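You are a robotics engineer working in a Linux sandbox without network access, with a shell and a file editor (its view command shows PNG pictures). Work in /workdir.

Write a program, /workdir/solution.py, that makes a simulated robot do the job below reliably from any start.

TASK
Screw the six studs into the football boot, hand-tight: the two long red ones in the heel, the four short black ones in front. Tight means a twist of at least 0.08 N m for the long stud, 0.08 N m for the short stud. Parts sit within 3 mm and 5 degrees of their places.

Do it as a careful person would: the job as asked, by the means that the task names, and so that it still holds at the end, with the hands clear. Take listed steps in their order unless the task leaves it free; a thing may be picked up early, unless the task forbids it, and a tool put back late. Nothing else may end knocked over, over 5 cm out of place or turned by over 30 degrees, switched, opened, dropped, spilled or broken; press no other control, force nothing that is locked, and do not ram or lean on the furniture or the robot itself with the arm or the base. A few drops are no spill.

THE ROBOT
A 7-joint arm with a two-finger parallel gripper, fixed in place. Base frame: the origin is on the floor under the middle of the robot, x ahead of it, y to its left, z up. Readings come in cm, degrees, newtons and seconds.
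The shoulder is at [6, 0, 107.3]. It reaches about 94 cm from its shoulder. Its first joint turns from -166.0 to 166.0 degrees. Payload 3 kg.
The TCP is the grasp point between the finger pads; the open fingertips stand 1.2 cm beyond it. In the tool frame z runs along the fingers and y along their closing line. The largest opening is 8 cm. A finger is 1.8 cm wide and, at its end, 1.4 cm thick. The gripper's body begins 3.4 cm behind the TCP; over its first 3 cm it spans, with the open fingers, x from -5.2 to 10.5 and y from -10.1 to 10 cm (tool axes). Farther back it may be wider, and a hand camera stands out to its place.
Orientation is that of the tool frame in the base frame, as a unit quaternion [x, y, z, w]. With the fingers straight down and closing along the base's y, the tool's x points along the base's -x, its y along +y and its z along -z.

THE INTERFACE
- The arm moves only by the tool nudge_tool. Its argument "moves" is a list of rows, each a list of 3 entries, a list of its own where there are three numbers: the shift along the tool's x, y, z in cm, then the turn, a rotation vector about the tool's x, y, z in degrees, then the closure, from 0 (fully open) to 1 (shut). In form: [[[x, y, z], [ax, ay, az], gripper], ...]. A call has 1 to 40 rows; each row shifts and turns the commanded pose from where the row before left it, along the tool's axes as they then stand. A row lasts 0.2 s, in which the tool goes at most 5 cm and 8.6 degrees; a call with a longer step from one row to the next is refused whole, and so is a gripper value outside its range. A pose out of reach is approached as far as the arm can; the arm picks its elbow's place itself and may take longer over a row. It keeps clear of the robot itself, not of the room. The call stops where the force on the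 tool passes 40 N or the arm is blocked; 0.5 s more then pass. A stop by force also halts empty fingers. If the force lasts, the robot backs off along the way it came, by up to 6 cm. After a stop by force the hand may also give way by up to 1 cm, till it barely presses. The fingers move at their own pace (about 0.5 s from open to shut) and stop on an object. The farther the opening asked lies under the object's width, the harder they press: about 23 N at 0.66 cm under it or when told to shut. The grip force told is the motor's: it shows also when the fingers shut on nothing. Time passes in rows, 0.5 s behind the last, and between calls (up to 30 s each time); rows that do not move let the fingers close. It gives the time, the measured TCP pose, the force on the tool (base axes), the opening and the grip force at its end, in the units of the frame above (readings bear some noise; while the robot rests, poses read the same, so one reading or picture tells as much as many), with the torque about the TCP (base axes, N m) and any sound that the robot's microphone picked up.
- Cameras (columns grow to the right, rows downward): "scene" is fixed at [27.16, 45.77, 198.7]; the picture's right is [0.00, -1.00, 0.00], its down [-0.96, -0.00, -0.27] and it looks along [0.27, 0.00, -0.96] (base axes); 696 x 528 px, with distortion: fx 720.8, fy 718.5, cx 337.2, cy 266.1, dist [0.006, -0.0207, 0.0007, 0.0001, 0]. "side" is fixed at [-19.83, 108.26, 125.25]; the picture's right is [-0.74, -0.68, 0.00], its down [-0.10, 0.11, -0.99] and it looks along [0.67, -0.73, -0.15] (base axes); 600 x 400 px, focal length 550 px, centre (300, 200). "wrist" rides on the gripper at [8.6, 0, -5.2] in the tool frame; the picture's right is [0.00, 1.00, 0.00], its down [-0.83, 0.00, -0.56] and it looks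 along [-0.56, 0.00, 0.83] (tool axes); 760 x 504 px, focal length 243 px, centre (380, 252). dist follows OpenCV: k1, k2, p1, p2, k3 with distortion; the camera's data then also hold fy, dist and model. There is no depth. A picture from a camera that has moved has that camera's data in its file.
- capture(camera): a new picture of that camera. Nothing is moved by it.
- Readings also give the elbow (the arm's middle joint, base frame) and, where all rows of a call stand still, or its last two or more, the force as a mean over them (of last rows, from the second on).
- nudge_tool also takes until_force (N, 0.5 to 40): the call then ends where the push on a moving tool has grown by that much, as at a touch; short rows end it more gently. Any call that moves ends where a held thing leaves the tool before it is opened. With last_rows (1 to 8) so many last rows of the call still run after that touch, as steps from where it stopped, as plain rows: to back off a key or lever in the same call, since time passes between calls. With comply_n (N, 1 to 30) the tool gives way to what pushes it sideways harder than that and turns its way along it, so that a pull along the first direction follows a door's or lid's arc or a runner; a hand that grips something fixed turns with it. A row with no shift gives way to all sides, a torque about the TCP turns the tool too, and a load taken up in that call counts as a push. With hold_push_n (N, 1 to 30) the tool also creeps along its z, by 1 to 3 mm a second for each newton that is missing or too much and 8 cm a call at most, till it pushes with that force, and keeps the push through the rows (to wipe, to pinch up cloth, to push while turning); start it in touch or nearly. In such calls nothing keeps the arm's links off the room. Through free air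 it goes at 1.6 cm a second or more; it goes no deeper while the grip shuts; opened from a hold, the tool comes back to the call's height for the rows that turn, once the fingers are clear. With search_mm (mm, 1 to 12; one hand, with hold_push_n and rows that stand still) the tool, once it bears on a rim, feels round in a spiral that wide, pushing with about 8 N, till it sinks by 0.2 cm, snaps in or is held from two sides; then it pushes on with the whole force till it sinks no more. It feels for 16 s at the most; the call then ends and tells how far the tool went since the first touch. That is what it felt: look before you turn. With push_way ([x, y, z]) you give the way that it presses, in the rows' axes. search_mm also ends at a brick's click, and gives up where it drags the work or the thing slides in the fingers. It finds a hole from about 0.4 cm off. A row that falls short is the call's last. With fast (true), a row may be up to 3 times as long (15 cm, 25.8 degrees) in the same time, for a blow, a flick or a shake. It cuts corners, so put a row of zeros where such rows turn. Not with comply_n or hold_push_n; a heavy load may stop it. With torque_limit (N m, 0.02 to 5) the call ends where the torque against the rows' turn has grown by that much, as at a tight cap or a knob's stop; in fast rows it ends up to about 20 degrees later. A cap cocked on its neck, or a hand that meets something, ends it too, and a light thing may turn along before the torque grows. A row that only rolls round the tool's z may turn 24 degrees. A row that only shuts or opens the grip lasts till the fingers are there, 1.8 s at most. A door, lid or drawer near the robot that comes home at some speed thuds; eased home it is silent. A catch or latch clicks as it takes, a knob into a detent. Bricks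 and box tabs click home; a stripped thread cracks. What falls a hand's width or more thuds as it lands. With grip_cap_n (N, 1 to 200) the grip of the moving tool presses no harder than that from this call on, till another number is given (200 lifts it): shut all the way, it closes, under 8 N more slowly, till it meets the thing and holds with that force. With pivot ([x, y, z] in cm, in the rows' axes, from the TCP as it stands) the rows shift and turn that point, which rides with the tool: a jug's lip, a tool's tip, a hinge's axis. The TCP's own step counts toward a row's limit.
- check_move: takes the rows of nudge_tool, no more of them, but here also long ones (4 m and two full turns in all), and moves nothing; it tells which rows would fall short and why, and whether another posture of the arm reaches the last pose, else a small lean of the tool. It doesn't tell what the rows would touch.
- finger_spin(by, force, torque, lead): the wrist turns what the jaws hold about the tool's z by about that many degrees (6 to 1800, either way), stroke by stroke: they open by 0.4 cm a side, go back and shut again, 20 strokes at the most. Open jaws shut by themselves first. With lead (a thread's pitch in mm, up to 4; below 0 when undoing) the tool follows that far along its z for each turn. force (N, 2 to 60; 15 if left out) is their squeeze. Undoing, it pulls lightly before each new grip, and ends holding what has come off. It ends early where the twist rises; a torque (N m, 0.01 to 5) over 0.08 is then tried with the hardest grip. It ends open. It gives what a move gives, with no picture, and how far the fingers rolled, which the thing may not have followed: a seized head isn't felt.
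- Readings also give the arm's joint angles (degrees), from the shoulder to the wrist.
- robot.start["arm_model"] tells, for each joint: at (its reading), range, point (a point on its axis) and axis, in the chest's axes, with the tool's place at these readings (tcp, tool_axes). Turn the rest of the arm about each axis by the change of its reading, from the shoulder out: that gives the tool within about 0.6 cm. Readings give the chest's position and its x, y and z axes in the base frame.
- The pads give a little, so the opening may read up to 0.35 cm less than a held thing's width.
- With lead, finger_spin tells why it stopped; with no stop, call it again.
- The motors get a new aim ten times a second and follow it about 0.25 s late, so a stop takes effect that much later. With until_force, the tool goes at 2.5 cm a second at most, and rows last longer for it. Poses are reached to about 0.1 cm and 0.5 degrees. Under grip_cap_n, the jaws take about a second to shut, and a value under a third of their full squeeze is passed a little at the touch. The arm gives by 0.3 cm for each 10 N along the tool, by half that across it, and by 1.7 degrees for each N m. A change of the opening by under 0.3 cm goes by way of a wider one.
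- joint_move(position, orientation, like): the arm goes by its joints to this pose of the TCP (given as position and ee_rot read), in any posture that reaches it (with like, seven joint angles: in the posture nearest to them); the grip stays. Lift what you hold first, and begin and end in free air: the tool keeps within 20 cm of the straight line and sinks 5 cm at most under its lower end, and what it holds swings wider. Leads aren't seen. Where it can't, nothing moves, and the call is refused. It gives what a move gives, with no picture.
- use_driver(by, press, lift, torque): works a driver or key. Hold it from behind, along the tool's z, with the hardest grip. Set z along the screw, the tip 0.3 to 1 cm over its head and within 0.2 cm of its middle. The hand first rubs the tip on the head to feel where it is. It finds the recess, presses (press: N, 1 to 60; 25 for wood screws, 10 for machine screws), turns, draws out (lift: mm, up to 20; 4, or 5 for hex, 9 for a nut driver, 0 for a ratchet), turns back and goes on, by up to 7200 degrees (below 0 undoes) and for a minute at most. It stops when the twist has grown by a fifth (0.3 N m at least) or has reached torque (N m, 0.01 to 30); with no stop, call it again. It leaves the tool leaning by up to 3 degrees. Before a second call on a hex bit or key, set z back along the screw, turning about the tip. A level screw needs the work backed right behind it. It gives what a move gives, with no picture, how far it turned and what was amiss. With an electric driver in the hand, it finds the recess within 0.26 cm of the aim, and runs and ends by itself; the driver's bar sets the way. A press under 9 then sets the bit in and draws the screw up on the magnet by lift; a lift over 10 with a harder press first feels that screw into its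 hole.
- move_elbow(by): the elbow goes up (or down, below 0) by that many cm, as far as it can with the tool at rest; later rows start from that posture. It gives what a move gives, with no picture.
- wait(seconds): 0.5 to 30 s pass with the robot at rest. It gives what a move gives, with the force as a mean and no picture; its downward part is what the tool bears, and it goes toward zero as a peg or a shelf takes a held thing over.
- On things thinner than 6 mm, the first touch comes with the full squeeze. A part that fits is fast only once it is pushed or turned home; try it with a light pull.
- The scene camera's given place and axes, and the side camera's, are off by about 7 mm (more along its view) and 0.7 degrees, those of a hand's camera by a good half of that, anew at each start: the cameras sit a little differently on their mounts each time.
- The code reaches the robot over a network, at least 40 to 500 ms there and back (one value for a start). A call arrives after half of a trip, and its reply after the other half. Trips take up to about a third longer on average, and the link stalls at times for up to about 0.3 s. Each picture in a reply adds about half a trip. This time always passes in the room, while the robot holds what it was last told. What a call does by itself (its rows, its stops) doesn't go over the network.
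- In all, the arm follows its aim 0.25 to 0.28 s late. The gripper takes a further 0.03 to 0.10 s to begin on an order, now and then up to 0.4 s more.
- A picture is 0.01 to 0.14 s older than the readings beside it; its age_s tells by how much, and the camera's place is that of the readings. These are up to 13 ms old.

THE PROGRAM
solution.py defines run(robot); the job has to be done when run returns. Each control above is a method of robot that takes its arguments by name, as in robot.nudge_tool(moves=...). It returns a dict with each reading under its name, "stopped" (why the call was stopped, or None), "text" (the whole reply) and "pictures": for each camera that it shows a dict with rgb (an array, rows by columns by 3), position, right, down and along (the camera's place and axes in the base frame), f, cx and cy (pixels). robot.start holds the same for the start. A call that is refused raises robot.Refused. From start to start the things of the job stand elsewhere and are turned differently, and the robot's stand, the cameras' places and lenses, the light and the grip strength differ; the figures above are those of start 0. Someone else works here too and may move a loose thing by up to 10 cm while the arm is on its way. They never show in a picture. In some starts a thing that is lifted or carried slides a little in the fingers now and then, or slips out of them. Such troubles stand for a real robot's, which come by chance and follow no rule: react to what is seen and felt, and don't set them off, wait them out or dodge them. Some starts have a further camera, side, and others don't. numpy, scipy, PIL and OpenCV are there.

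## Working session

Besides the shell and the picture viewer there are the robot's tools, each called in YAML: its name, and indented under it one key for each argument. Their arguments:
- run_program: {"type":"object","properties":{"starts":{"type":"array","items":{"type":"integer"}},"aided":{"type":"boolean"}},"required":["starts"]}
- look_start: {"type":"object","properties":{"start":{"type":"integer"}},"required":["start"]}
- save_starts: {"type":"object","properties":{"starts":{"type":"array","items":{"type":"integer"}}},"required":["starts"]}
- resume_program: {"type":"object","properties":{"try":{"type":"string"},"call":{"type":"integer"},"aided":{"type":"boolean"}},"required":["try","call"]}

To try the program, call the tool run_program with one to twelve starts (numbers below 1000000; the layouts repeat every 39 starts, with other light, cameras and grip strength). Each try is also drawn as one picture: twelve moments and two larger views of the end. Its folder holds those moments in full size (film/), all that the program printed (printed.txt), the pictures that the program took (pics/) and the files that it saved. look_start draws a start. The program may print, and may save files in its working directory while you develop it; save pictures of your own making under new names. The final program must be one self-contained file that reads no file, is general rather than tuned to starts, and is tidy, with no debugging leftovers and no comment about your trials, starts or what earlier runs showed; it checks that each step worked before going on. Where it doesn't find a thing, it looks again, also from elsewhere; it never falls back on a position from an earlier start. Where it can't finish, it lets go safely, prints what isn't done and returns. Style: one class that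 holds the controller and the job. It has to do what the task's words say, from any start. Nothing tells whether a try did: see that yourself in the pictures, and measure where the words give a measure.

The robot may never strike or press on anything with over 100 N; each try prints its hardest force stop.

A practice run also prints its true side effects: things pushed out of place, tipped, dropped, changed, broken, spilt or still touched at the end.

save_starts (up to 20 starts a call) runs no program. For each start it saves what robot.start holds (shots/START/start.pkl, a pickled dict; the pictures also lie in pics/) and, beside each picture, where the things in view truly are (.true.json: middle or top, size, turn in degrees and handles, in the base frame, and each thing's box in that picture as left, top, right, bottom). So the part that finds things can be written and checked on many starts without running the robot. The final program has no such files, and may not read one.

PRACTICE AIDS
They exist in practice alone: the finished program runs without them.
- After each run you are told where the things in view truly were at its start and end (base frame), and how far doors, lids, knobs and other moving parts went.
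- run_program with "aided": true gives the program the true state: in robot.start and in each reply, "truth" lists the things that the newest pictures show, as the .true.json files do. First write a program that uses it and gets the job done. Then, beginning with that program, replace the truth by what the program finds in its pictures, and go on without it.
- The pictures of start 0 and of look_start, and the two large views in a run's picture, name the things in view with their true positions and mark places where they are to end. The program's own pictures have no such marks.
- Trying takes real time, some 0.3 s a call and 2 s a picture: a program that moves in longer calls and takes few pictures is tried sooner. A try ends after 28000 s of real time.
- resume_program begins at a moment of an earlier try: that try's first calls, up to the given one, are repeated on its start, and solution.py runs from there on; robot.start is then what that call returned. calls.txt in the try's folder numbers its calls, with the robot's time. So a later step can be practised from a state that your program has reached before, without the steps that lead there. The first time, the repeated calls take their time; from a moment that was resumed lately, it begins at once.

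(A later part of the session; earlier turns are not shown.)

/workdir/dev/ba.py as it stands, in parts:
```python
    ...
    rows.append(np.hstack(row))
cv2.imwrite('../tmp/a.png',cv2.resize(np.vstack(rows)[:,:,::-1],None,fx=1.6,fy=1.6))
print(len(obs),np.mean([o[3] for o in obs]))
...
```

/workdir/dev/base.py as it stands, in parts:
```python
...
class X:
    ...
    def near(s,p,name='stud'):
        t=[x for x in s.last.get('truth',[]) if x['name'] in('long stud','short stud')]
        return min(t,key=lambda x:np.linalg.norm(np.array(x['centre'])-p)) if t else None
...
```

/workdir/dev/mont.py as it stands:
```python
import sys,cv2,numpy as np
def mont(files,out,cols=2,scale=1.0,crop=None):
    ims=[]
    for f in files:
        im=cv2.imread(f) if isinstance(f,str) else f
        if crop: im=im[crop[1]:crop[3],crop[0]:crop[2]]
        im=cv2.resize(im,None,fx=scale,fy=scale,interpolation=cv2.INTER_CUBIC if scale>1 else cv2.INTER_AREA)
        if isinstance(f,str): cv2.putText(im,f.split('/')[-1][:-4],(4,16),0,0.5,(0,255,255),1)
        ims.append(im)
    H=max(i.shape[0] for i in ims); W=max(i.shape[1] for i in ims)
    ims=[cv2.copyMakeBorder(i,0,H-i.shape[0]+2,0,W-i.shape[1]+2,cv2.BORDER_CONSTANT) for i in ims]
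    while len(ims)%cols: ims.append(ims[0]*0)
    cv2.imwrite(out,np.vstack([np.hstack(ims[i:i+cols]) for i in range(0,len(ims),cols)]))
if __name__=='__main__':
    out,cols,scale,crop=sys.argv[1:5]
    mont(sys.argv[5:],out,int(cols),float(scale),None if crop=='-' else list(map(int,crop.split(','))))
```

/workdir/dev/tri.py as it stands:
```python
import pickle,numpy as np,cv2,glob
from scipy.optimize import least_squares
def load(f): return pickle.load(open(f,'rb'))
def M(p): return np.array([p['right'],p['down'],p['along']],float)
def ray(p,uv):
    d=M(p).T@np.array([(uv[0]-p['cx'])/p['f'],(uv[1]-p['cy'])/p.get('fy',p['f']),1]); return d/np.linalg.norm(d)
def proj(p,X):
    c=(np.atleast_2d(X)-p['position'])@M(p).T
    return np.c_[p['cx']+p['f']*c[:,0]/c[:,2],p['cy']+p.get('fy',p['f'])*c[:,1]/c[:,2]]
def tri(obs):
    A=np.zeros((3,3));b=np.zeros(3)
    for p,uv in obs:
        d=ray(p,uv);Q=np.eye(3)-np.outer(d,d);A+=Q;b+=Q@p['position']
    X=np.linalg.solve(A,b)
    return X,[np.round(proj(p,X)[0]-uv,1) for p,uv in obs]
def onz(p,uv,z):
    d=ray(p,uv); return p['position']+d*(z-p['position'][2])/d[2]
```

```bash
cd /workdir; cut -c1-260 runs/006_start0/printed.txt
```

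```text
at t 7.0 p [54.75, 45.19, 93.17] F [0.0, 0.2, 0.6] M [-0.01, 0.03, 0.01] open 3.34 0.1 j7 18.2 | ([54.8, 45.1, 92.0], -96.0, 0) None 
gripped t 8.4 p [54.74, 45.19, 93.17] F [-0.06, -0.1, 0.1] M [0.02, 0.01, 0.01] open 1.58 18.9 j7 18.2 | ([54.8, 45.2, 92.0], -96.0, 0) None 
lifted t 10.5 p [54.39, 45.26, 107.85] F [0.3, 0.0, -1.7] M [0.01, 0.0, -0.01] open 1.58 19.2 j7 18.9 | ([54.4, 45.3, 106.6], -96.0, 0) None 
carried t 12.1 p [62.54, 32.13, 108.17] F [0.1, 0.3, -0.4] M [-0.02, -0.02, 0.01] open 1.58 19.3 j7 28.0 | ([62.6, 32.2, 106.9], -120.0, 0) None 
above 0.45 t 13.3 p [63.04, 31.97, 103.48] F [-0.2, 0.7, 0.5] M [-0.02, 0.03, 0.01] open 1.58 18.5 j7 27.4 | ([63.1, 32.0, 102.2], -120.0, 0) None 
touch t 15.4 p [63.02, 32.0, 103.02] F [0.7, -1.0, 1.7] M [0.02, 0.01, -0.02] open 1.58 18.7 j7 27.4 | ([63.1, 32.0, 101.8], -120.0, 0) stopped in row 6: the force on the tool changed by as much as was asked; the commanded pos 
still t 16.8 p [63.02, 32.0, 103.02] F [-0.02, 0.03, 0.83] M [-0.01, -0.02, 0.01] open 1.58 19.2 j7 27.4 | ([63.1, 32.0, 101.8], -120.0, 0) None 
pull t 18.4 p [63.06, 32.01, 103.14] F [0.12, 0.11, 0.11] M [0.01, -0.01, -0.01] open 1.58 19.1 j7 27.4 | ([63.1, 32.0, 101.9], -120.0, 0) None 
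above 0.35 t 19.3 p [62.93, 31.88, 103.45] F [0.0, 0.3, -0.2] M [0.0, 0.01, 0.01] open 1.58 19.2 j7 27.4 | ([63.0, 31.9, 102.2], -120.0, 0) None 
touch t 21.5 p [62.94, 31.9, 103.03] F [-0.1, -0.3, 0.1] M [0.02, 0.03, -0.06] open 1.58 19.1 j7 27.4 | ([63.0, 31.9, 101.8], -120.0, 0) stopped in row 7: the force on the tool changed by as much as was asked; the commanded pos 
still t 22.9 p [62.94, 31.91, 103.03] F [0.09, 0.03, 0.25] M [0.02, -0.05, -0.01] open 1.58 18.8 j7 27.4 | ([63.0, 31.9, 101.8], -120.0, 0) None 
pull t 24.4 p [62.94, 31.99, 103.14] F [-0.12, 0.31, -0.13] M [-0.02, -0.01, 0.02] open 1.58 18.7 j7 27.5 | ([63.0, 32.0, 101.9], -120.0, 0) None 
above 0.27 t 25.4 p [62.85, 31.91, 103.47] F [0.6, -0.3, -0.1] M [0.0, 0.02, 0.0] open 1.58 19.1 j7 27.8 | ([62.9, 31.9, 102.2], -120.0, 0) None 
touch t 28.2 p [62.85, 32.01, 103.05] F [0.3, -0.2, 0.1] M [-0.01, -0.02, -0.01] open 1.58 19.6 j7 27.8 | ([62.9, 32.0, 101.8], -120.0, 0) stopped in row 10: the force on the tool changed by as much as was asked; the commanded po 
still t 29.6 p [62.86, 32.02, 103.05] F [-0.32, 0.06, 0.42] M [-0.02, 0.01, 0.01] open 1.58 19.1 j7 27.8 | ([62.9, 32.0, 101.8], -120.0, 0) None 
pull t 31.2 p [62.87, 32.03, 103.12] F [-0.3, -0.11, 0.04] M [-0.02, 0.0, 0.02] open 1.58 18.6 j7 27.9 | ([62.9, 32.0, 101.9], -120.0, 0) None 
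above 0.2 t 32.2 p [62.89, 31.85, 103.37] F [-0.1, -0.7, 0.4] M [-0.02, 0.02, 0.0] open 1.58 18.4 j7 27.4 | ([62.9, 31.9, 102.1], -120.0, 0) None 
touch t 34.5 p [62.76, 31.91, 103.04] F [-0.3, -0.9, 0.9] M [-0.02, -0.01, 0.0] open 1.58 19.5 j7 27.5 | ([62.8, 31.9, 101.8], -120.0, 0) stopped in row 8: the force on the tool changed by as much as was asked; the commanded pos 
still t 35.9 p [62.77, 31.91, 103.04] F [-0.23, 0.24, 0.16] M [-0.01, 0.05, 0.03] open 1.58 18.9 j7 27.5 | ([62.8, 31.9, 101.8], -120.0, 0) None 
pull t 37.5 p [62.74, 31.9, 103.13] F [-0.13, -0.03, 0.24] M [-0.03, -0.04, -0.02] open 1.58 18.2 j7 27.5 | ([62.8, 31.9, 101.9], -120.0, 0) None 
above 0.14 t 38.5 p [62.84, 31.98, 103.42] F [-0.4, -0.2, -0.3] M [-0.02, 0.01, -0.02] open 1.58 18.9 j7 27.6 | ([62.9, 32.0, 102.2], -120.0, 0) None 
touch t 40.5 p [62.81, 31.86, 103.02] F [-0.6, 0.5, 0.4] M [-0.03, 0.0, -0.03] open 1.58 19.2 j7 27.5 | ([62.8, 31.9, 101.8], -120.0, 0) stopped in row 7: the force on the tool changed by as much as was asked; the commanded pos 
still t 42.0 p [62.81, 31.86, 103.02] F [0.07, -0.05, 0.18] M [0.0, 0.0, 0.0] open 1.58 18.8 j7 27.5 | ([62.8, 31.9, 101.8], -120.0, 0) None 
pull t 43.5 p [62.81, 31.88, 103.23] F [0.12, 0.09, 0.01] M [0.04, -0.03, 0.03] open 1.58 18.5 j7 27.5 | ([62.8, 31.9, 102.0], -120.0, 0) None 
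above 0.08 t 44.5 p [62.65, 32.14, 103.44] F [0.3, -0.2, -0.7] M [0.0, 0.02, 0.01] open 1.58 19.0 j7 28.1 | ([62.7, 32.1, 102.2], -120.0, 0) None 
touch t 46.8 p [62.58, 31.97, 102.99] F [-3.6, -3.4, 1.2] M [-0.04, 0.04, -0.05] open 1.58 18.5 j7 28.1 | ([62.5, 32.0, 101.7], -120.0, 0) stopped in row 8: the force on the tool changed by as much as was asked; the commanded pos 
still t 48.2 p [62.58, 31.97, 102.99] F [-3.86, -3.12, 1.21] M [-0.03, 0.05, -0.03] open 1.58 19.1 j7 28.1 | ([62.5, 32.0, 101.7], -120.0, 0) None 
pull t 49.8 p [62.58, 31.97, 102.99] F [-0.92, -3.54, -2.64] M [0.0, -0.01, 0.02] open 1.58 18.8 j7 28.1 | ([62.5, 32.0, 101.7], -120.0, 0) None 
push t 51.8 p [62.58, 31.97, 102.99] F [-4.06, -3.09, 2.65] M [-0.06, 0.05, -0.01] open 1.58 19.3 j7 28.1 | ([62.5, 32.0, 101.7], -120.0, 0) None 
clock: 51.8
position: [62.58, 31.97, 102.99]
ee_rot: [0.001, 1.0, -0.004, -0.002]
ft_force: [-4.0, -2.7, 2.5]
mean force: [-4.06, -3.09, 2.65]
moment: [-0.06, 0.05, -0.01]
opening: 1.58
grip_force: 19.3
joint angles: [35.7, 20.0, -7.0, 97.7, 2.3, 62.8, 28.1]
elbow: [21.46, 9.78, 134.16]
joints allow a turn about the tool's z of: [90.0, -270.0]
chest position: [-0.03, -0.0, 107.28]
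chest axes: [[1.0, 0.0, 0.0002], [0.0, 1.0, 0.0001], [-0.0002, -0.0001, 1.0]]
stroke 0 72 t 53.2 p [62.55, 31.9, 102.99] F [-9.5, -6.5, 3.0] M [-0.02, 0.03, 0.01] open 1.58 19.2 j7 97.9 | ([62.5, 32.0, 101.7], 168.0, 0) None 
back t 58.0 p [62.68, 31.92, 102.8] F [-1.3, -0.4, 0.1] M [0.01, 0.03, -0.01] open 1.58 18.7 j7 -134.8 | ([62.5, 31.9, 101.7], 168.0, 0) None 
stroke 1 240 t 60.8 p [62.48, 32.09, 102.73] F [-4.4, 0.9, 0.3] M [0.06, 0.12, 0.0] open 1.58 19.0 j7 99.0 | ([62.5, 31.9, 101.7], -72.0, 0) None 
back t 65.8 p [62.65, 31.94, 102.83] F [-1.1, -2.1, 0.4] M [0.02, -0.01, 0.03] open 1.58 18.8 j7 -133.4 | ([62.5, 32.0, 101.7], -72.0, 0) None 
stroke 2 240 t 68.6 p [62.48, 32.09, 102.75] F [-7.0, -0.3, 1.1] M [0.0, -0.06, -0.02] open 1.58 19.2 j7 99.1 | ([62.5, 31.9, 101.6], 48.0, 0) None 
back t 73.5 p [62.63, 31.93, 102.65] F [-1.6, -5.0, 0.5] M [0.03, 0.0, 0.03] open 1.58 18.1 j7 -132.9 | ([62.5, 32.0, 101.6], 48.0, 0) None 
stroke 3 240 t 76.2 p [62.49, 32.05, 102.59] F [-4.2, -1.5, -0.3] M [0.05, 0.07, -0.04] open 1.58 17.7 j7 98.9 | ([62.5, 31.9, 101.5], 168.0, 0) None 
back t 81.1 p [62.76, 31.92, 102.62] F [-0.7, -2.7, 0.1] M [-0.01, 0.03, 0.03] open 1.58 18.2 j7 -133.0 | ([62.5, 32.0, 101.5], 168.0, 0) None 
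stroke 4 240 t 83.8 p [62.46, 32.16, 102.55] F [-6.7, -1.2, -2.5] M [0.02, 0.1, 0.02] open 1.58 18.1 j7 99.4 | ([62.5, 31.9, 101.5], -71.0, 0) None 
back t 88.7 p [62.65, 31.93, 102.65] F [-1.5, -3.0, 0.6] M [-0.01, -0.02, 0.05] open 1.58 18.9 j7 -132.8 | ([62.5, 32.0, 101.5], -72.0, 0) None 
stroke 5 240 t 91.5 p [62.48, 32.07, 102.58] F [-6.3, -2.3, -0.1] M [-0.01, 0.11, -0.01] open 1.58 18.4 j7 99.2 | ([62.5, 32.0, 101.4], 49.0, 0) None 
back t 96.3 p [62.72, 31.91, 102.41] F [-0.2, -3.4, 0.6] M [0.0, -0.01, 0.0] open 1.58 17.9 j7 -132.6 | ([62.5, 32.0, 101.4], 49.0, 0) None 
stroke 6 240 t 99.1 p [62.47, 32.14, 102.34] F [-5.7, 1.6, 0.1] M [0.08, 0.11, -0.01] open 1.58 18.5 j7 99.2 | ([62.5, 31.9, 101.3], 169.0, 0) None 
back t 103.9 p [62.67, 31.91, 102.49] F [-1.5, -3.2, -0.4] M [0.01, 0.0, 0.04] open 1.58 18.7 j7 -132.8 | ([62.5, 32.0, 101.3], 168.0, 0) None 
stroke 7 240 t 106.7 p [62.48, 32.11, 102.43] F [-5.0, -1.5, 2.2] M [0.01, 0.11, 0.0] open 1.58 18.8 j7 99.3 | ([62.5, 31.9, 101.3], -71.0, 0) None 
back t 111.5 p [62.6, 31.96, 102.37] F [-0.9, -3.2, 0.4] M [0.01, 0.0, 0.02] open 1.58 18.7 j7 -132.7 | ([62.5, 32.0, 101.3], -72.0, 0) None 
stroke 8 240 t 113.0 p [62.54, 31.89, 102.37] F [-1.9, -0.6, -0.5] M [-0.02, 0.1, 0.14] open 1.63 14.4 j7 -81.6 | ([62.5, 31.9, 101.2], -120.0, 0) stopped in row 4: the torque grew by the amount asked; the commanded pose is now the measu 
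clock: 113.0
position: [62.54, 31.89, 102.37]
ee_rot: [0.844, -0.536, 0.001, 0.004]
ft_force: [-1.9, -0.6, -0.5]
moment: [-0.02, 0.1, 0.14]
opening: 1.63
grip_force: 14.4
joint angles: [15.2, 20.8, 16.3, 98.4, -6.7, 62.2, -81.6]
elbow: [23.3, 6.91, 134.03]
joints allow a turn about the tool's z of: [210.0, -150.0]
chest position: [-0.02, 0.01, 107.28]
chest axes: [[1.0, 0.0, 0.0001], [0.0, 1.0, 0.0], [-0.0001, 0.0, 1.0]]
stopped in row 4: the torque grew by the amount asked; the commanded pose is now the measured one
still t 114.4 p [62.54, 31.89, 102.37] F [-0.05, 0.11, -0.18] M [0.02, 0.02, 0.25] open 1.62 17.6 j7 -81.5 | ([62.5, 31.9, 101.2], -120.0, 0) None 
end t 120.6 p [62.55, 31.9, 108.41] F [0.2, -0.1, 0.1] M [0.01, -0.04, -0.01] open 3.21 0.0 j7 30.3 | ([62.5, 31.9, 101.2], -120.0, 0) None 
at t 124.8 p [54.4, 40.08, 93.18] F [0.4, -0.3, 0.7] M [0.03, -0.02, 0.02] open 3.32 0.0 j7 33.6 | ([54.3, 40.1, 92.0], -96.0, 0) None 
gripped t 126.2 p [54.39, 40.08, 93.19] F [0.0, -0.05, 0.09] M [0.01, -0.03, -0.01] open 1.57 18.5 j7 33.6 | ([54.1, 40.0, 92.0], -111.0, 1) None 
lifted t 128.3 p [54.29, 39.89, 107.96] F [-0.2, 0.9, 0.2] M [-0.02, 0.02, -0.01] open 1.57 18.9 j7 32.0 | ([54.1, 39.9, 106.8], -111.0, 1) None 
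carried t 130.1 p [62.87, 26.04, 107.88] F [-0.3, 0.4, -0.4] M [0.01, -0.02, 0.03] open 1.57 19.1 j7 25.4 | ([62.6, 26.0, 106.7], -120.0, 1) None 
above 0.45 t 131.3 p [62.71, 26.79, 103.45] F [0.5, 0.5, 1.0] M [-0.02, -0.01, 0.01] open 1.57 19.4 j7 26.2 | ([62.5, 26.8, 102.3], -120.0, 1) None 
touch t 133.6 p [62.64, 26.65, 102.94] F [0.4, 0.4, 0.0] M [0.04, 0.0, -0.02] open 1.57 18.6 j7 26.2 | ([62.4, 26.6, 101.8], -120.0, 1) stopped in row 8: the force on the tool changed by as much as was asked; the commanded pos 
still t 135.0 p [62.64, 26.66, 102.94] F [-0.26, -0.02, 0.12] M [-0.02, 0.02, -0.08] open 1.57 19.1 j7 26.2 | ([62.4, 26.7, 101.8], -120.0, 1) None 
pull t 136.6 p [62.62, 26.65, 103.02] F [0.02, -0.14, -0.31] M [-0.01, 0.02, -0.04] open 1.57 18.9 j7 26.2 | ([62.4, 26.7, 101.9], -120.0, 1) None 
above 0.35 t 137.6 p [62.44, 26.51, 103.47] F [0.8, -0.5, 0.0] M [0.0, -0.02, 0.02] open 1.57 18.9 j7 25.8 | ([62.2, 26.5, 102.3], -120.0, 1) None 
touch t 140.2 p [62.49, 26.52, 102.95] F [-0.1, -0.2, -1.0] M [-0.01, -0.02, 0.02] open 1.57 19.1 j7 25.7 | ([62.2, 26.5, 101.8], -120.0, 1) stopped in row 9: the force on the tool changed by as much as was asked; the commanded pos 
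still t 141.6 p [62.49, 26.52, 102.95] F [-0.33, -0.13, 0.21] M [-0.01, 0.01, 0.0] open 1.57 19.1 j7 25.7 | ([62.2, 26.5, 101.8], -120.0, 1) None 
pull t 143.2 p [62.39, 26.51, 103.13] F [0.03, 0.37, 0.12] M [0.01, 0.01, 0.01] open 1.57 18.4 j7 25.8 | ([62.1, 26.5, 102.0], -120.0, 1) None 
above 0.27 t 144.2 p [62.43, 26.51, 103.46] F [-0.3, 0.2, 0.2] M [0.01, -0.03, 0.01] open 1.57 18.9 j7 25.9 | ([62.2, 26.5, 102.3], -120.0, 1) None 
touch t 146.7 p [62.46, 26.51, 102.94] F [-0.3, -1.0, 0.4] M [0.02, -0.01, -0.03] open 1.57 18.7 j7 26.0 | ([62.2, 26.5, 101.8], -120.0, 1) stopped in row 9: the force on the tool changed by as much as was asked; the commanded pos 
still t 148.1 p [62.47, 26.51, 102.94] F [-0.01, 0.12, 0.15] M [-0.01, 0.0, -0.02] open 1.57 19.0 j7 26.0 | ([62.2, 26.5, 101.8], -120.0, 1) None 
pull t 149.7 p [62.47, 26.51, 103.0] F [-0.29, 0.04, -0.21] M [0.02, -0.03, 0.05] open 1.57 19.1 j7 26.0 | ([62.2, 26.5, 101.9], -120.0, 1) None 
above 0.2 t 150.7 p [62.59, 26.31, 103.52] F [-0.1, -0.8, -0.4] M [0.04, -0.02, 0.0] open 1.57 19.0 j7 26.0 | ([62.3, 26.3, 102.4], -120.0, 1) None 
touch t 153.5 p [62.64, 26.47, 102.91] F [0.2, 0.1, 0.6] M [0.02, 0.02, 0.0] open 1.57 18.7 j7 26.2 | ([62.4, 26.5, 101.8], -120.0, 1) stopped in row 10: the force on the tool changed by as much as was asked; the commanded po 
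still t 154.9 p [62.52, 26.45, 102.93] F [0.19, 0.05, 0.31] M [-0.01, 0.0, 0.0] open 1.57 18.9 j7 26.2 | ([62.3, 26.5, 101.8], -120.0, 1) None 
pull t 156.5 p [62.53, 26.35, 103.03] F [0.09, -0.08, 0.03] M [0.04, -0.03, 0.0] open 1.57 18.7 j7 26.1 | ([62.3, 26.4, 101.9], -120.0, 1) None 
above 0.14 t 157.5 p [62.43, 26.4, 103.56] F [-0.4, 0.1, -0.7] M [0.01, 0.02, 0.01] open 1.57 18.7 j7 25.8 | ([62.2, 26.4, 102.4], -120.0, 1) None 
touch t 160.3 p [62.45, 26.35, 102.94] F [-0.3, 0.1, 0.4] M [-0.01, -0.02, 0.01] open 1.57 18.7 j7 25.8 | ([62.2, 26.4, 101.8], -120.0, 1) stopped in row 10: the force on the tool changed by as much as was asked; the commanded po 
still t 161.7 p [62.46, 26.35, 102.94] F [0.0, 0.03, 0.03] M [-0.01, 0.05, 0.01] open 1.57 19.2 j7 25.8 | ([62.2, 26.4, 101.8], -120.0, 1) None 
pull t 163.2 p [62.47, 26.36, 103.02] F [0.21, 0.1, -0.19] M [-0.01, -0.02, 0.01] open 1.57 18.2 j7 25.8 | ([62.2, 26.4, 101.9], -120.0, 1) None 
above 0.08 t 164.2 p [62.62, 26.28, 103.51] F [-0.3, 0.7, -0.7] M [-0.01, 0.04, 0.0] open 1.57 19.0 j7 25.9 | ([62.4, 26.3, 102.3], -120.0, 1) None 
touch t 166.4 p [62.63, 26.19, 102.93] F [-0.3, -2.5, 1.0] M [-0.03, 0.02, -0.03] open 1.57 19.1 j7 25.8 | ([62.4, 26.2, 101.7], -121.0, 0) stopped in row 7: the force on the tool changed by as much as was asked; the commanded pos 
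still t 167.8 p [62.63, 26.19, 102.93] F [-0.47, -2.58, 0.37] M [-0.04, -0.04, -0.03] open 1.57 18.8 j7 25.8 | ([62.4, 26.2, 101.7], -121.0, 0) None 
pull t 169.4 p [62.63, 26.19, 102.93] F [-0.2, -2.6, -1.71] M [-0.02, -0.04, -0.01] open 1.57 19.3 j7 25.8 | ([62.4, 26.2, 101.7], -121.0, 0) None 
push t 171.4 p [62.63, 26.19, 102.93] F [-0.29, -2.77, 0.23] M [-0.01, -0.05, -0.01] open 1.57 18.9 j7 25.8 | ([62.4, 26.2, 101.7], -121.0, 0) None 
clock: 171.4
position: [62.63, 26.19, 102.93]
ee_rot: [0.0, 1.0, 0.0, 0.001]
ft_force: [-0.7, -2.2, 0.4]
mean force: [-0.29, -2.77, 0.23]
moment: [-0.01, -0.05, -0.01]
opening: 1.57
grip_force: 18.9
joint angles: [21.1, 15.1, 4.1, 105.0, -1.4, 59.9, 25.8]
elbow: [20.58, 6.46, 135.42]
joints allow a turn about the tool's z of: [90.0, -240.0]
chest position: [-0.01, -0.0, 107.28]
chest axes: [[1.0, 0.0, 0.0], [0.0, 1.0, 0.0001], [0.0, -0.0001, 1.0]]
stroke 0 72 t 172.8 p [62.49, 25.99, 102.91] F [-1.6, -5.6, 1.8] M [-0.04, 0.01, -0.01] open 1.57 19.0 j7 96.3 | ([62.4, 26.2, 101.7], 168.0, 0) None 
back t 177.4 p [62.6, 26.15, 102.83] F [-0.4, -2.4, 0.3] M [-0.01, -0.01, 0.0] open 1.57 19.1 j7 -138.6 | ([62.4, 26.2, 101.7], 168.0, 0) None 
stroke 1 240 t 180.2 p [62.38, 26.34, 102.74] F [-4.7, -0.3, 0.1] M [-0.03, 0.12, 0.0] open 1.57 18.4 j7 96.7 | ([62.4, 26.2, 101.7], -71.0, 0) None 
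back t 184.9 p [62.51, 26.16, 102.81] F [-2.5, -3.0, 0.1] M [0.03, -0.03, -0.03] open 1.57 18.6 j7 -138.2 | ([62.4, 26.2, 101.7], -71.0, 0) None 
stroke 2 240 t 187.7 p [62.41, 26.25, 102.71] F [-5.6, -5.0, 0.9] M [-0.02, -0.01, 0.01] open 1.57 18.3 j7 96.6 | ([62.4, 26.2, 101.6], 49.0, 0) None 
back t 192.5 p [62.6, 26.14, 102.75] F [1.0, -3.0, 1.3] M [-0.1, 0.01, 0.02] open 1.57 18.3 j7 -137.9 | ([62.4, 26.2, 101.6], 49.0, 0) None 
stroke 3 240 t 195.3 p [62.39, 26.3, 102.66] F [-5.2, -0.4, -0.9] M [-0.06, 0.0, -0.09] open 1.57 18.6 j7 96.9 | ([62.4, 26.2, 101.5], 169.0, 0) None 
back t 200.1 p [62.55, 26.15, 102.6] F [-0.4, -2.1, 0.2] M [0.0, 0.01, 0.0] open 1.57 18.5 j7 -137.7 | ([62.4, 26.2, 101.5], 168.0, 0) None 
stroke 4 240 t 203.1 p [62.39, 26.28, 102.53] F [-6.0, -1.9, -0.1] M [-0.08, 0.05, 0.0] open 1.57 18.5 j7 96.8 | ([62.4, 26.2, 101.5], -71.0, 0) None 
back t 208.0 p [62.57, 26.16, 102.58] F [-1.7, -5.0, 1.6] M [0.02, -0.06, 0.02] open 1.57 18.1 j7 -137.4 | ([62.4, 26.2, 101.5], -72.0, 0) None 
stroke 5 240 t 210.8 p [62.38, 26.32, 102.54] F [-4.8, 0.4, 0.2] M [0.05, 0.14, 0.03] open 1.57 18.3 j7 97.1 | ([62.4, 26.2, 101.4], 49.0, 0) None 
back t 215.9 p [62.51, 26.17, 102.45] F [-1.1, -4.4, 0.3] M [-0.11, 0.01, 0.03] open 1.57 17.6 j7 -137.3 | ([62.4, 26.2, 101.4], 48.0, 0) None 
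stroke 6 240 t 218.7 p [62.39, 26.24, 102.37] F [-6.3, -1.9, -0.1] M [-0.04, 0.11, 0.0] open 1.57 18.5 j7 97.0 | ([62.4, 26.2, 101.3], 169.0, 0) None 
back t 223.4 p [62.57, 26.16, 102.35] F [-1.9, -4.1, 1.2] M [-0.13, 0.01, 0.04] open 1.57 18.2 j7 -137.7 | ([62.4, 26.2, 101.3], 169.0, 0) None 
stroke 7 240 t 226.2 p [62.38, 26.31, 102.29] F [-4.9, -0.7, 0.6] M [-0.05, -0.07, -0.05] open 1.57 18.4 j7 97.0 | ([62.4, 26.2, 101.3], -71.0, 0) None 
back t 231.0 p [62.49, 26.16, 102.33] F [-2.0, -2.3, 0.2] M [0.01, 0.0, 0.01] open 1.57 18.4 j7 -137.5 | ([62.4, 26.2, 101.3], -71.0, 0) None 
stroke 8 240 t 232.5 p [62.44, 26.14, 102.32] F [-3.0, -0.7, 1.2] M [0.0, 0.11, 0.09] open 1.61 15.6 j7 -85.8 | ([62.4, 26.2, 101.2], -121.0, 0) stopped in row 4: the torque grew by the amount asked; the commanded pose is now the measu 
clock: 232.5
position: [62.44, 26.14, 102.32]
ee_rot: [0.844, -0.536, 0.0, 0.001]
ft_force: [-3.0, -0.7, 1.2]
moment: [0.0, 0.11, 0.09]
opening: 1.61
grip_force: 15.6
joint angles: [6.0, 16.2, 20.6, 105.6, -6.6, 59.5, -85.8]
elbow: [21.8, 4.64, 135.72]
joints allow a turn about the tool's z of: [210.0, -150.0]
chest position: [-0.02, 0.01, 107.28]
chest axes: [[1.0, 0.0, 0.0001], [0.0, 1.0, 0.0], [-0.0001, 0.0, 1.0]]
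stopped in row 4: the torque grew by the amount asked; the commanded pose is now the measured one
still t 233.9 p [62.44, 26.14, 102.32] F [-0.13, 0.08, 0.23] M [0.0, 0.03, 0.25] open 1.58 17.1 j7 -85.8 | ([62.4, 26.2, 101.2], -121.0, 0) None 
end t 240.0 p [62.49, 26.26, 108.34] F [0.1, 0.0, 0.6] M [0.04, -0.02, 0.02] open 3.21 0.1 j7 27.1 | ([62.4, 26.2, 101.2], -121.0, 0) None 
```

```bash
cd /workdir/dev; cat > col.py <<'EOF'
import pickle,numpy as np,cv2,json
from tri import *
import itertools
SOCK=np.array([[0,2.27],[0,-2.27],[12.37,2.9],[12.37,-2.9],[18.14,2.69],[18.14,-2.69]])
H=np.array([[63.199,44.338],[67.734,44.332],[62.6,31.977],[68.389,31.967],[62.5,26.203],[67.872,26.198]])
o=H[:2].mean(0); ey=H[1]+H[3]+H[5]-H[0]-H[2]-H[4]; ey/=np.linalg.norm(ey); ex=np.array([ey[1],-ey[0]])
print(np.round((H-o)@np.c_[ex,ey],3),np.degrees(np.arctan2(ex[1],ex[0])))
def chroma(rgb):
    f=rgb.astype(np.float32)+6
    return np.log(f[...,0]/f[...,1]),np.log(f[...,2]/f[...,1])
for s in range(0,39):
    d=load(f'../shots/{s}/start.pkl')
    out=[]
    for c in ('scene','wrist'):
        p=d['pictures'][c]; a,b=chroma(cv2.GaussianBlur(p['rgb'],(0,0),1))
        g=(a<-0.25)&(b<-0.1); w=(a>0.2)&(b<-0.3)
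        n,l,st,_=cv2.connectedComponentsWithStats(g.astype(np.uint8)); k=1+np.argmax(st[1:,4]) if n>1 else 0
        out.append(f"{c} green {np.median(a[l==k]):.2f} {np.median(b[l==k]):.2f} {np.median(p['rgb'][l==k],0)} wood {np.median(a[w]):.2f} {np.median(b[w]):.2f} {np.median(p['rgb'][w],0)}")
    if s%2==0 or s==27: print(s,*out)
EOF
python3 col.py
```

```text
[[ 0.    -2.268]
 [-0.     2.268]
 [12.362 -2.85 ]
 [12.364  2.939]
 [18.136 -2.942]
 [18.134  2.43 ]] -90.07665715162118
0 scene green -0.58 -0.43 [ 59. 110.  69.] wood 0.23 -0.44 [125.  97.  61.] wrist green -0.49 -0.43 [ 61. 106.  66.] wood 0.27 -0.44 [116.  88.  55.]
2 scene green -0.52 -0.45 [ 65. 114.  70.] wood 0.28 -0.45 [139. 103.  63.] wrist green -0.55 -0.42 [ 76. 137.  87.] wood 0.24 -0.41 [160. 124.  80.]
4 scene green -0.47 -0.50 [58. 97. 56.] wood 0.33 -0.51 [119.  84.  47.] wrist green -0.49 -0.46 [ 61. 107.  64.] wood 0.31 -0.47 [133.  97.  59.]
6 scene green -0.50 -0.44 [40. 69. 42.] wood 0.30 -0.45 [104.  75.  46.] wrist green -0.50 -0.46 [41. 71. 43.] wood 0.29 -0.46 [108.  79.  48.]
8 scene green -0.52 -0.37 [49. 88. 59.] wood 0.26 -0.37 [133. 101.  68.] wrist green -0.54 -0.38 [49. 89. 59.] wood 0.26 -0.38 [139. 106.  71.]
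10 scene green -0.58 -0.41 [ 56. 104.  67.] wood 0.24 -0.42 [121.  94.  60.] wrist green -0.44 -0.39 [57. 94. 61.] wood 0.26 -0.42 [133. 101.  64.]
12 scene green -0.51 -0.44 [ 87. 149.  94.] wood 0.30 -0.44 [171. 125.  79.] wrist green -0.53 -0.50 [33. 60. 34.] wood 0.34 -0.50 [70. 48. 27.]
14 scene green -0.48 -0.50 [58. 97. 56.] wood 0.34 -0.51 [124.  86.  49.] wrist green -0.48 -0.52 [ 60. 102.  58.] wood 0.32 -0.52 [116.  82.  46.]
16 scene green -0.53 -0.46 [49. 88. 53.] wood 0.29 -0.47 [100.  73.  43.] wrist green -0.50 -0.45 [ 59. 101.  62.] wood 0.30 -0.46 [119.  87.  53.]
18 scene green -0.49 -0.44 [55. 96. 59.] wood 0.30 -0.45 [114.  83.  50.] wrist green -0.48 -0.42 [40. 69. 42.] wood 0.29 -0.44 [101.  73.  45.]
20 scene green -0.47 -0.54 [57. 95. 53.] wood 0.34 -0.55 [107.  75.  41.] wrist green -0.49 -0.55 [51. 87. 47.] wood 0.33 -0.55 [110.  77.  41.]
22 scene green -0.55 -0.38 [ 67. 121.  81.] wood 0.26 -0.38 [135. 102.  68.] wrist green -0.57 -0.37 [ 65. 121.  81.] wood 0.24 -0.37 [138. 107.  73.]
24 scene green -0.49 -0.49 [ 84. 140.  84.] wood 0.31 -0.49 [172. 125.  74.] wrist green -0.41 -0.48 [ 66. 105.  62.] wood 0.30 -0.48 [146. 105.  62.]
26 scene green -0.47 -0.46 [41. 68. 41.] wood 0.32 -0.46 [111.  79.  47.] wrist green -0.43 -0.49 [43. 69. 40.] wood 0.35 -0.49 [126.  87.  51.]
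27 scene green -0.59 -0.50 [ 56. 106.  62.] wood 0.22 -0.51 [121.  95.  55.] wrist green -0.34 -0.35 [54. 84. 59.] wood 0.23 -0.44 [127.  98.  61.]
28 scene green -0.60 -0.36 [48. 93. 62.] wood 0.21 -0.37 [100.  79.  53.] wrist green -0.54 -0.40 [53. 98. 63.] wood 0.26 -0.39 [116.  88.  58.]
30 scene green -0.52 -0.41 [ 63. 111.  71.] wood 0.29 -0.42 [129.  95.  60.] wrist green -0.45 -0.38 [56. 91. 60.] wood 0.33 -0.40 [116.  82.  53.]
32 scene green -0.46 -0.53 [54. 89. 50.] wood 0.33 -0.54 [145. 102.  57.] wrist green -0.49 -0.49 [54. 94. 55.] wood 0.29 -0.49 [146. 106.  62.]
34 scene green -0.62 -0.40 [ 53. 105.  68.] wood 0.21 -0.41 [109.  87.  56.] wrist green -0.57 -0.42 [51. 97. 60.] wood 0.25 -0.41 [91. 70. 45.]
36 scene green -0.47 -0.39 [45. 75. 49.] wood 0.28 -0.42 [100.  73.  46.] wrist green -0.49 -0.41 [46. 78. 49.] wood 0.29 -0.43 [120.  89.  55.]
38 scene green -0.46 -0.49 [44. 72. 42.] wood 0.30 -0.49 [133.  96.  56.] wrist green -0.45 -0.52 [48. 77. 44.] wood 0.33 -0.51 [145. 102.  58.]
```

```bash
cd /workdir/dev; cat > vis0.py <<'EOF'
import itertools
import numpy as np, cv2
from scipy.spatial.transform import Rotation as Rot
SOCKETS=np.array([[0,-2.27],[0,2.27],[12.36,-2.85],[12.36,2.94],[18.14,-2.94],[18.14,2.43]])
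def make_view(pic):
    K=np.array([[pic['f'],0,pic['cx']-.5],[0,pic.get('fy',pic['f']),pic['cy']-.5],[0,0,1.]])
    rgb=np.ascontiguousarray(pic['rgb'])
    if pic.get('dist') is not None: rgb=cv2.undistort(rgb,K,np.asarray(pic['dist'],float))
    f=cv2.GaussianBlur(rgb.astype(np.float32),(0,0),0.6)+6
    return dict(rgb=rgb,K=K,pos=np.array(pic['position'],float),M=np.array([pic['right'],pic['down'],pic['along']],float),
        rg=np.log(f[...,0]/f[...,1]),bg=np.log(f[...,2]/f[...,1]))
def project(v,X):
    c=(np.asarray(X,float)-v['pos'])@(v['K']@v['M']).T
    return c[...,:2]/np.maximum(c[...,2:],1e-3)
def rays(v,uv):
    uv=np.asarray(uv,float)
    return np.concatenate([uv,np.ones_like(uv[...,:1])],-1)@np.linalg.inv(v['K']@v['M']).T
def on_level(v,uv,z):
    d=rays(v,uv); return v['pos']+d*(z-v['pos'][2])/np.minimum(d[...,2:],-1e-3)
def ring_pixels(v):
    green=((v['rg']<-0.18)&(v['bg']<-0.1)).astype(np.uint8)
    cs,tree=cv2.findContours(green,cv2.RETR_CCOMP,cv2.CHAIN_APPROX_NONE)
    out=[]
    for c,t in zip(cs,tree[0] if cs else []):
        m=cv2.moments(c)
        if t[3]>=0 and 15<m['m00']<3000 and m['m00']>0.8*cv2.contourArea(cv2.convexHull(c)):
            out.append((np.array([m['m10'],m['m01']])/m['m00'],c[:,0].astype(float)))
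    return out
def find_boot(v):
    rings=ring_pixels(v)
    if len(rings)<4: return None
    z0=v['pos'][2]-1
    uv=np.array([r[0] for r in rings]); d=rays(v,uv); ok=d[:,2]<-0.2*np.linalg.norm(d,axis=1)
    rings=[r for r,k in zip(rings,ok) if k]
    q=on_level(v,uv[ok],z0)[:,:2]-v['pos'][:2]; q=q[:,0]+1j*q[:,1]
    size=np.array([np.sqrt(cv2.contourArea((1e3*on_level(v,r[1],z0)[:,:2]).astype(np.float32))/np.pi)/1e3 for r in rings])
    S=SOCKETS[:,0]+1j*SOCKETS[:,1]; best=None
    for i,j in itertools.permutations(range(len(q)),2):
        for a,b in ((0,5),(1,4),(0,3),(1,2)):
            k=(q[j]-q[i])/(S[b]-S[a])
            if not (0.6<size[i]/abs(k)<1.1 and 0.6<size[j]/abs(k)<1.1): continue
            D=abs((q[i]+k*(S-S[a]))[:,None]-q)/abs(k); hit=D.min(1)<0.4
            if hit.sum()<5: continue
            A=np.c_[S[hit],np.ones(hit.sum())]; t=q[D.argmin(1)[hit]]
            (k,o),*_=np.linalg.lstsq(A,t,rcond=None); e=abs(A@[k,o]-t).mean()/abs(k)
            sc=hit.sum()-e
            if best is None or sc>best[0]:
                h=1/abs(k); best=(sc,np.array([v['pos'][0]+h*o.real,v['pos'][1]+h*o.imag,v['pos'][2]-h]),np.angle(k),e,hit.sum())
    return best
EOF
cat > lay.py <<'EOF'
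from vis0 import *
import pickle,json
out={}
for s in range(39):
    d=pickle.load(open(f'../shots/{s}/start.pkl','rb'))
    r={c:find_boot(make_view(d['pictures'][c])) for c in ('scene','wrist')}
    p=d['pictures']['scene']
    print(s,p['model'],np.round(p['dist'][:2],2),round(p['f']),[None if b is None else (np.round(b[1],1).tolist(),round(np.degrees(b[2])),round(b[3],2),int(b[4])) for b in r.values()])
    out[s]=r
pickle.dump(out,open('../tmp/boots.pkl','wb'))
EOF
python3 lay.py
```

```text
0 radial [ 0.01 -0.02] 721 [([66.2, 43.5, 102.0], -90, np.float64(0.02), 6), None]
1 radial [ 0.01 -0.02] 577 [([60.4, 46.0, 100.3], -44, np.float64(0.01), 6), ([60.4, 45.9, 100.7], -45, np.float64(0.04), 6)]
2 radial [ 0.01 -0.02] 652 [([30.6, 54.2, 101.4], 0, np.float64(0.01), 6), ([30.5, 55.2, 100.9], 0, np.float64(0.02), 6)]
3 radial [ 0.01 -0.02] 721 [([59.6, -26.4, 100.7], -136, np.float64(0.01), 6), ([60.2, -25.6, 100.3], -135, np.float64(0.03), 6)]
4 radial [ 0.01 -0.02] 621 [([65.7, 29.0, 100.2], -91, np.float64(0.01), 6), ([65.2, 29.4, 100.8], -90, np.float64(0.02), 5)]
5 radial [ 0.01 -0.02] 602 [([25.3, 66.7, 100.3], -45, np.float64(0.01), 6), None]
6 radial [ 0.01 -0.02] 721 [([70.7, 25.1, 100.3], -89, np.float64(0.01), 6), ([70.1, 24.2, 100.9], -90, np.float64(0.03), 6)]
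7 radial [ 0.01 -0.02] 648 [([37.0, 70.5, 100.5], -45, np.float64(0.01), 6), ([36.5, 70.6, 100.4], -45, np.float64(0.02), 6)]
8 radial [ 0.01 -0.02] 721 [([65.7, 23.4, 99.6], -90, np.float64(0.01), 6), ([66.2, 24.2, 99.8], -90, np.float64(0.04), 6)]
9 radial [ 0.01 -0.02] 721 [([10.6, 54.9, 101.0], 0, np.float64(0.01), 6), ([10.6, 55.5, 100.4], -1, np.float64(0.02), 6)]
10 radial [ 0.01 -0.02] 721 [([17.9, 74.5, 100.7], -45, np.float64(0.01), 6), None]
11 radial [ 0.01 -0.02] 651 [([15.7, 69.9, 99.9], -46, np.float64(0.01), 6), ([14.3, 70.2, 100.4], -45, np.float64(0.02), 6)]
12 radial [ 0.01 -0.02] 665 [([17.5, 74.4, 100.5], -45, np.float64(0.02), 6), None]
13 radial [ 0.01 -0.02] 721 [([20.5, 66.2, 101.0], -1, np.float64(0.02), 6), None]
14 radial [ 0.01 -0.02] 693 [([67.2, 17.3, 102.2], -45, np.float64(0.01), 6), ([66.8, 17.3, 101.8], -45, np.float64(0.03), 5)]
15 radial [ 0.01 -0.02] 700 [([32.1, 52.6, 101.5], -45, np.float64(0.01), 6), ([32.7, 52.5, 100.3], -45, np.float64(0.02), 6)]
16 radial [ 0.01 -0.02] 721 [([22.5, 71.1, 102.0], -45, np.float64(0.01), 6), ([21.7, 70.4, 101.2], -45, np.float64(0.03), 5)]
17 radial [ 0.01 -0.02] 721 [([17.9, 65.9, 100.6], -45, np.float64(0.02), 6), None]
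18 radial [ 0.01 -0.02] 721 [([24.9, 73.4, 102.3], -45, np.float64(0.01), 6), None]
19 radial [ 0.01 -0.02] 684 [([21.4, 70.4, 102.0], -45, np.float64(0.02), 6), None]
20 radial [ 0.01 -0.02] 721 [([51.3, 45.3, 101.3], 0, np.float64(0.01), 6), ([51.4, 45.5, 99.4], 0, np.float64(0.03), 6)]
21 radial [ 0.01 -0.02] 721 [([50.6, 46.6, 100.3], 0, np.float64(0.02), 6), None]
22 radial [ 0.01 -0.02] 721 [([59.3, 39.0, 101.6], -90, np.float64(0.01), 6), ([60.8, 39.3, 100.0], -90, np.float64(0.04), 6)]
23 radial [ 0.01 -0.02] 709 [([70.2, 35.5, 100.8], -90, np.float64(0.01), 6), ([70.6, 34.0, 100.0], -90, np.float64(0.02), 6)]
24 radial [ 0.01 -0.02] 705 [([40.8, 56.9, 98.7], 0, np.float64(0.02), 6), ([40.3, 55.3, 101.4], 0, np.float64(0.07), 6)]
25 radial [ 0.01 -0.02] 702 [([29.0, 70.3, 99.8], -45, np.float64(0.02), 6), ([28.6, 70.5, 101.5], -45, np.float64(0.02), 6)]
26 radial [ 0.01 -0.02] 718 [([64.5, 30.5, 100.5], -90, np.float64(0.01), 6), ([65.1, 29.2, 100.8], -90, np.float64(0.02), 6)]
27 radial [ 0.01 -0.02] 721 [([15.2, 70.9, 101.4], -1, np.float64(0.01), 6), None]
28 radial [ 0.01 -0.02] 675 [([60.1, 44.1, 100.4], -89, np.float64(0.02), 6), ([60.9, 44.2, 100.4], -90, np.float64(0.03), 6)]
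29 radial [ 0.01 -0.02] 698 [([66.5, 39.1, 101.4], -44, np.float64(0.02), 6), ([68.3, 39.0, 100.3], -45, np.float64(0.05), 6)]
30 radial [ 0.01 -0.02] 721 [([65.4, 29.2, 100.3], -91, np.float64(0.01), 6), ([65.3, 29.5, 101.3], -90, np.float64(0.04), 5)]
31 radial [ 0.01 -0.02] 616 [([58.9, 44.8, 100.2], -45, np.float64(0.02), 6), None]
32 radial [ 0.01 -0.02] 685 [([26.0, 66.7, 101.4], -44, np.float64(0.02), 6), ([25.0, 67.2, 100.7], -45, np.float64(0.02), 6)]
33 radial [ 0.01 -0.02] 695 [([28.8, 77.1, 101.2], -44, np.float64(0.01), 6), None]
34 radial [ 0.01 -0.02] 721 [([25.7, 66.1, 100.7], -45, np.float64(0.02), 6), None]
35 radial [ 0.01 -0.02] 721 [None, ([22.0, 63.1, 100.3], -45, np.float64(0.01), 6)]
36 radial [ 0.01 -0.02] 711 [([28.2, 71.6, 101.4], -45, np.float64(0.01), 6), None]
37 radial [ 0.01 -0.02] 721 [([18.3, 73.2, 100.9], -46, np.float64(0.01), 6), ([18.0, 73.8, 101.2], -45, np.float64(0.03), 5)]
38 radial [ 0.01 -0.02] 721 [([66.4, -32.1, 98.4], -135, np.float64(0.02), 6), ([67.5, -32.6, 100.3], -135, np.float64(0.03), 6)]
```

```bash
cd /workdir/dev; cat > lay2.py <<'EOF'
from vis0 import *
import pickle,json
from mont import mont
B=pickle.load(open('../tmp/boots.pkl','rb'))
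def ortho(v,o,yaw,z,rng,s):
    U,V=np.meshgrid(np.arange(rng[0],rng[1],1/s),np.arange(rng[3],rng[2],-1/s))
    c,n=np.cos(yaw),np.sin(yaw)
    P=np.stack([o[0]+c*U-n*V,o[1]+n*U+c*V,0*U+z],-1)
    uv=project(v,P).astype(np.float32)
    return cv2.remap(v['rgb'],uv[...,0],uv[...,1],cv2.INTER_LINEAR)
if __name__=='__main__':
  ims=[];allp=np.full((600,800,3),255,np.uint8)
  for s in range(39):
    d=pickle.load(open(f'../shots/{s}/start.pkl','rb'))
    b=B[s]['scene'] or B[s]['wrist']; o,yaw=b[1],b[2]
    im=ortho(make_view(d['pictures']['scene']),o,yaw,o[2]-10.8,(-30,38,-24,24),4.5)[:,:,::-1].copy()
    cv2.putText(im,str(s),(2,210),0,.6,(0,0,255),2); ims.append(im)
    T=json.load(open(f'../shots/{s}/pics/000_scene.true.json'))['things']
    yaw=np.radians(round(np.degrees(yaw)/45)*45); Rm=np.array([[np.cos(yaw),np.sin(yaw)],[-np.sin(yaw),np.cos(yaw)]])
    rack=[Rm@(np.array(t['centre'][:2])-o[:2]) for t in T if t['name'] in('long stud','short stud') and t['foot_top_z'][0]>90.9]
    loose=[(Rm@(np.array(t['centre'][:2])-o[:2]),t) for t in T if t['name'] in('long stud','short stud') and t['foot_top_z'][0]<90.9]
    print(s,'robot',np.round(Rm@(np.array([6,0])-o[:2])),'rack y',np.round(min(r[1] for r in rack),1),np.round(max(r[1] for r in rack),1),[(np.round(p).astype(int).tolist(),t['name'][0],t['tilt']) for p,t in loose])
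  mont(ims[:36],'../tmp/a.png',6)
EOF
python3 lay2.py
```

```text
0 robot [ 44. -60.] rack y -12.5 -10.3 [([24, -13], 'l', 0)]
1 robot [ -6. -71.] rack y -12.1 -10.5 [([-9, -3], 's', 0)]
2 robot [-25. -54.] rack y -10.5 -8.5 [([-15, 1], 's', 0)]
3 robot [ 19. -57.] rack y -11.7 -11.0 [([-7, -13], 's', 0)]
4 robot [ 29. -60.] rack y -12.7 -12.2 [([26, -11], 'l', 0), ([-9, -5], 's', 0)]
5 robot [ 34. -61.] rack y -10.3 -8.6 [([-13, -8], 's', 0)]
6 robot [ 25. -65.] rack y -12.3 -12.0 [([-7, -12], 'l', 96), ([-14, 2], 's', 0)]
7 robot [ 28. -72.] rack y -12.0 -10.3 [([-13, -4], 's', 0)]
8 robot [ 23. -60.] rack y -9.6 -9.4 [([26, -9], 'l', 0)]
9 robot [ -5. -55.] rack y -11.1 -10.7 [([27, -11], 'l', 0), ([-10, -6], 's', 0)]
10 robot [ 44. -61.] rack y -12.0 -9.9 [([-18, -9], 's', 180)]
11 robot [ 43. -56.] rack y -11.7 -9.0 [([25, -13], 'l', 0)]
12 robot [ 44. -61.] rack y -11.7 -10.4 [([10, -15], 's', 100)]
13 robot [-15. -66.] rack y -11.4 -10.9 [([1, -9], 'l', 48), ([-10, 3], 's', 0)]
14 robot [-31. -55.] rack y -9.8 -9.1 [([-12, 5], 's', 0)]
15 robot [ 19. -56.] rack y -12.1 -10.3 [([-13, 2], 's', 0)]
16 robot [ 39. -62.] rack y -11.7 -11.4 [([26, -12], 'l', 0), ([22, -16], 's', 100)]
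17 robot [ 38. -55.] rack y -10.7 -9.8 [([24, -11], 'l', 0)]
18 robot [ 39. -65.] rack y -10.5 -10.0 []
19 robot [ 39. -61.] rack y -10.5 -10.0 [([-15, -5], 's', 0)]
20 robot [-45. -45.] rack y -11.3 -11.0 [([-7, -8], 'l', 0), ([-10, -1], 's', 0)]
21 robot [-45. -47.] rack y -12.2 -11.5 [([0, -14], 'l', 96), ([-12, -3], 's', 0)]
22 robot [ 39. -53.] rack y -10.1 -8.2 [([-9, -8], 's', 100)]
23 robot [ 35. -64.] rack y -9.2 -9.0 [([-11, -8], 's', 0)]
24 robot [-35. -57.] rack y -13.4 -13.4 [([-9, 0], 's', 0)]
25 robot [ 33. -66.] rack y -10.3 -10.3 [([-9, -12], 'l', 148), ([27, 1], 'l', 0), ([-12, -11], 's', 0)]
26 robot [ 30. -59.] rack y -10.1 -5.2 [([17, -9], 'l', 0)]
27 robot [ -9. -71.] rack y -10.7 -10.6 [([27, -11], 'l', 0), ([-9, -2], 's', 0)]
28 robot [ 44. -54.] rack y -11.2 -9.8 [([25, 3], 'l', 0), ([-12, -8], 's', 0)]
29 robot [-15. -70.] rack y -9.5 -7.9 [([-8, -1], 's', 0)]
30 robot [ 29. -59.] rack y -9.6 -9.2 [([26, -4], 'l', 0), ([-11, -10], 's', 153)]
31 robot [ -6. -69.] rack y -10.4 -10.0 [([-9, 3], 's', 0)]
32 robot [ 33. -61.] rack y -10.4 -10.0 [([26, -13], 'l', 0), ([-13, -10], 's', 0)]
33 robot [ 38. -71.] rack y -11.2 -11.2 [([28, -14], 'l', 96), ([-12, -11], 's', 100)]
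34 robot [ 33. -61.] rack y -11.6 -9.8 [([25, -8], 'l', 96)]
35 robot [ 33. -56.] rack y -11.3 -11.1 [([-17, 2], 's', 0)]
36 robot [ 35. -66.] rack y -10.0 -9.8 [([-4, -9], 'l', 148), ([-16, -8], 's', 0)]
37 robot [ 43. -61.] rack y -9.7 -9.6 [([-8, -12], 'l', 96), ([27, -8], 'l', 0), ([-18, -5], 's', 0), ([13, -13], 's', 100)]
38 robot [ 20. -65.] rack y -11.4 -10.9 [([27, -7], 'l', 0), ([-15, 1], 's', 0)]
```

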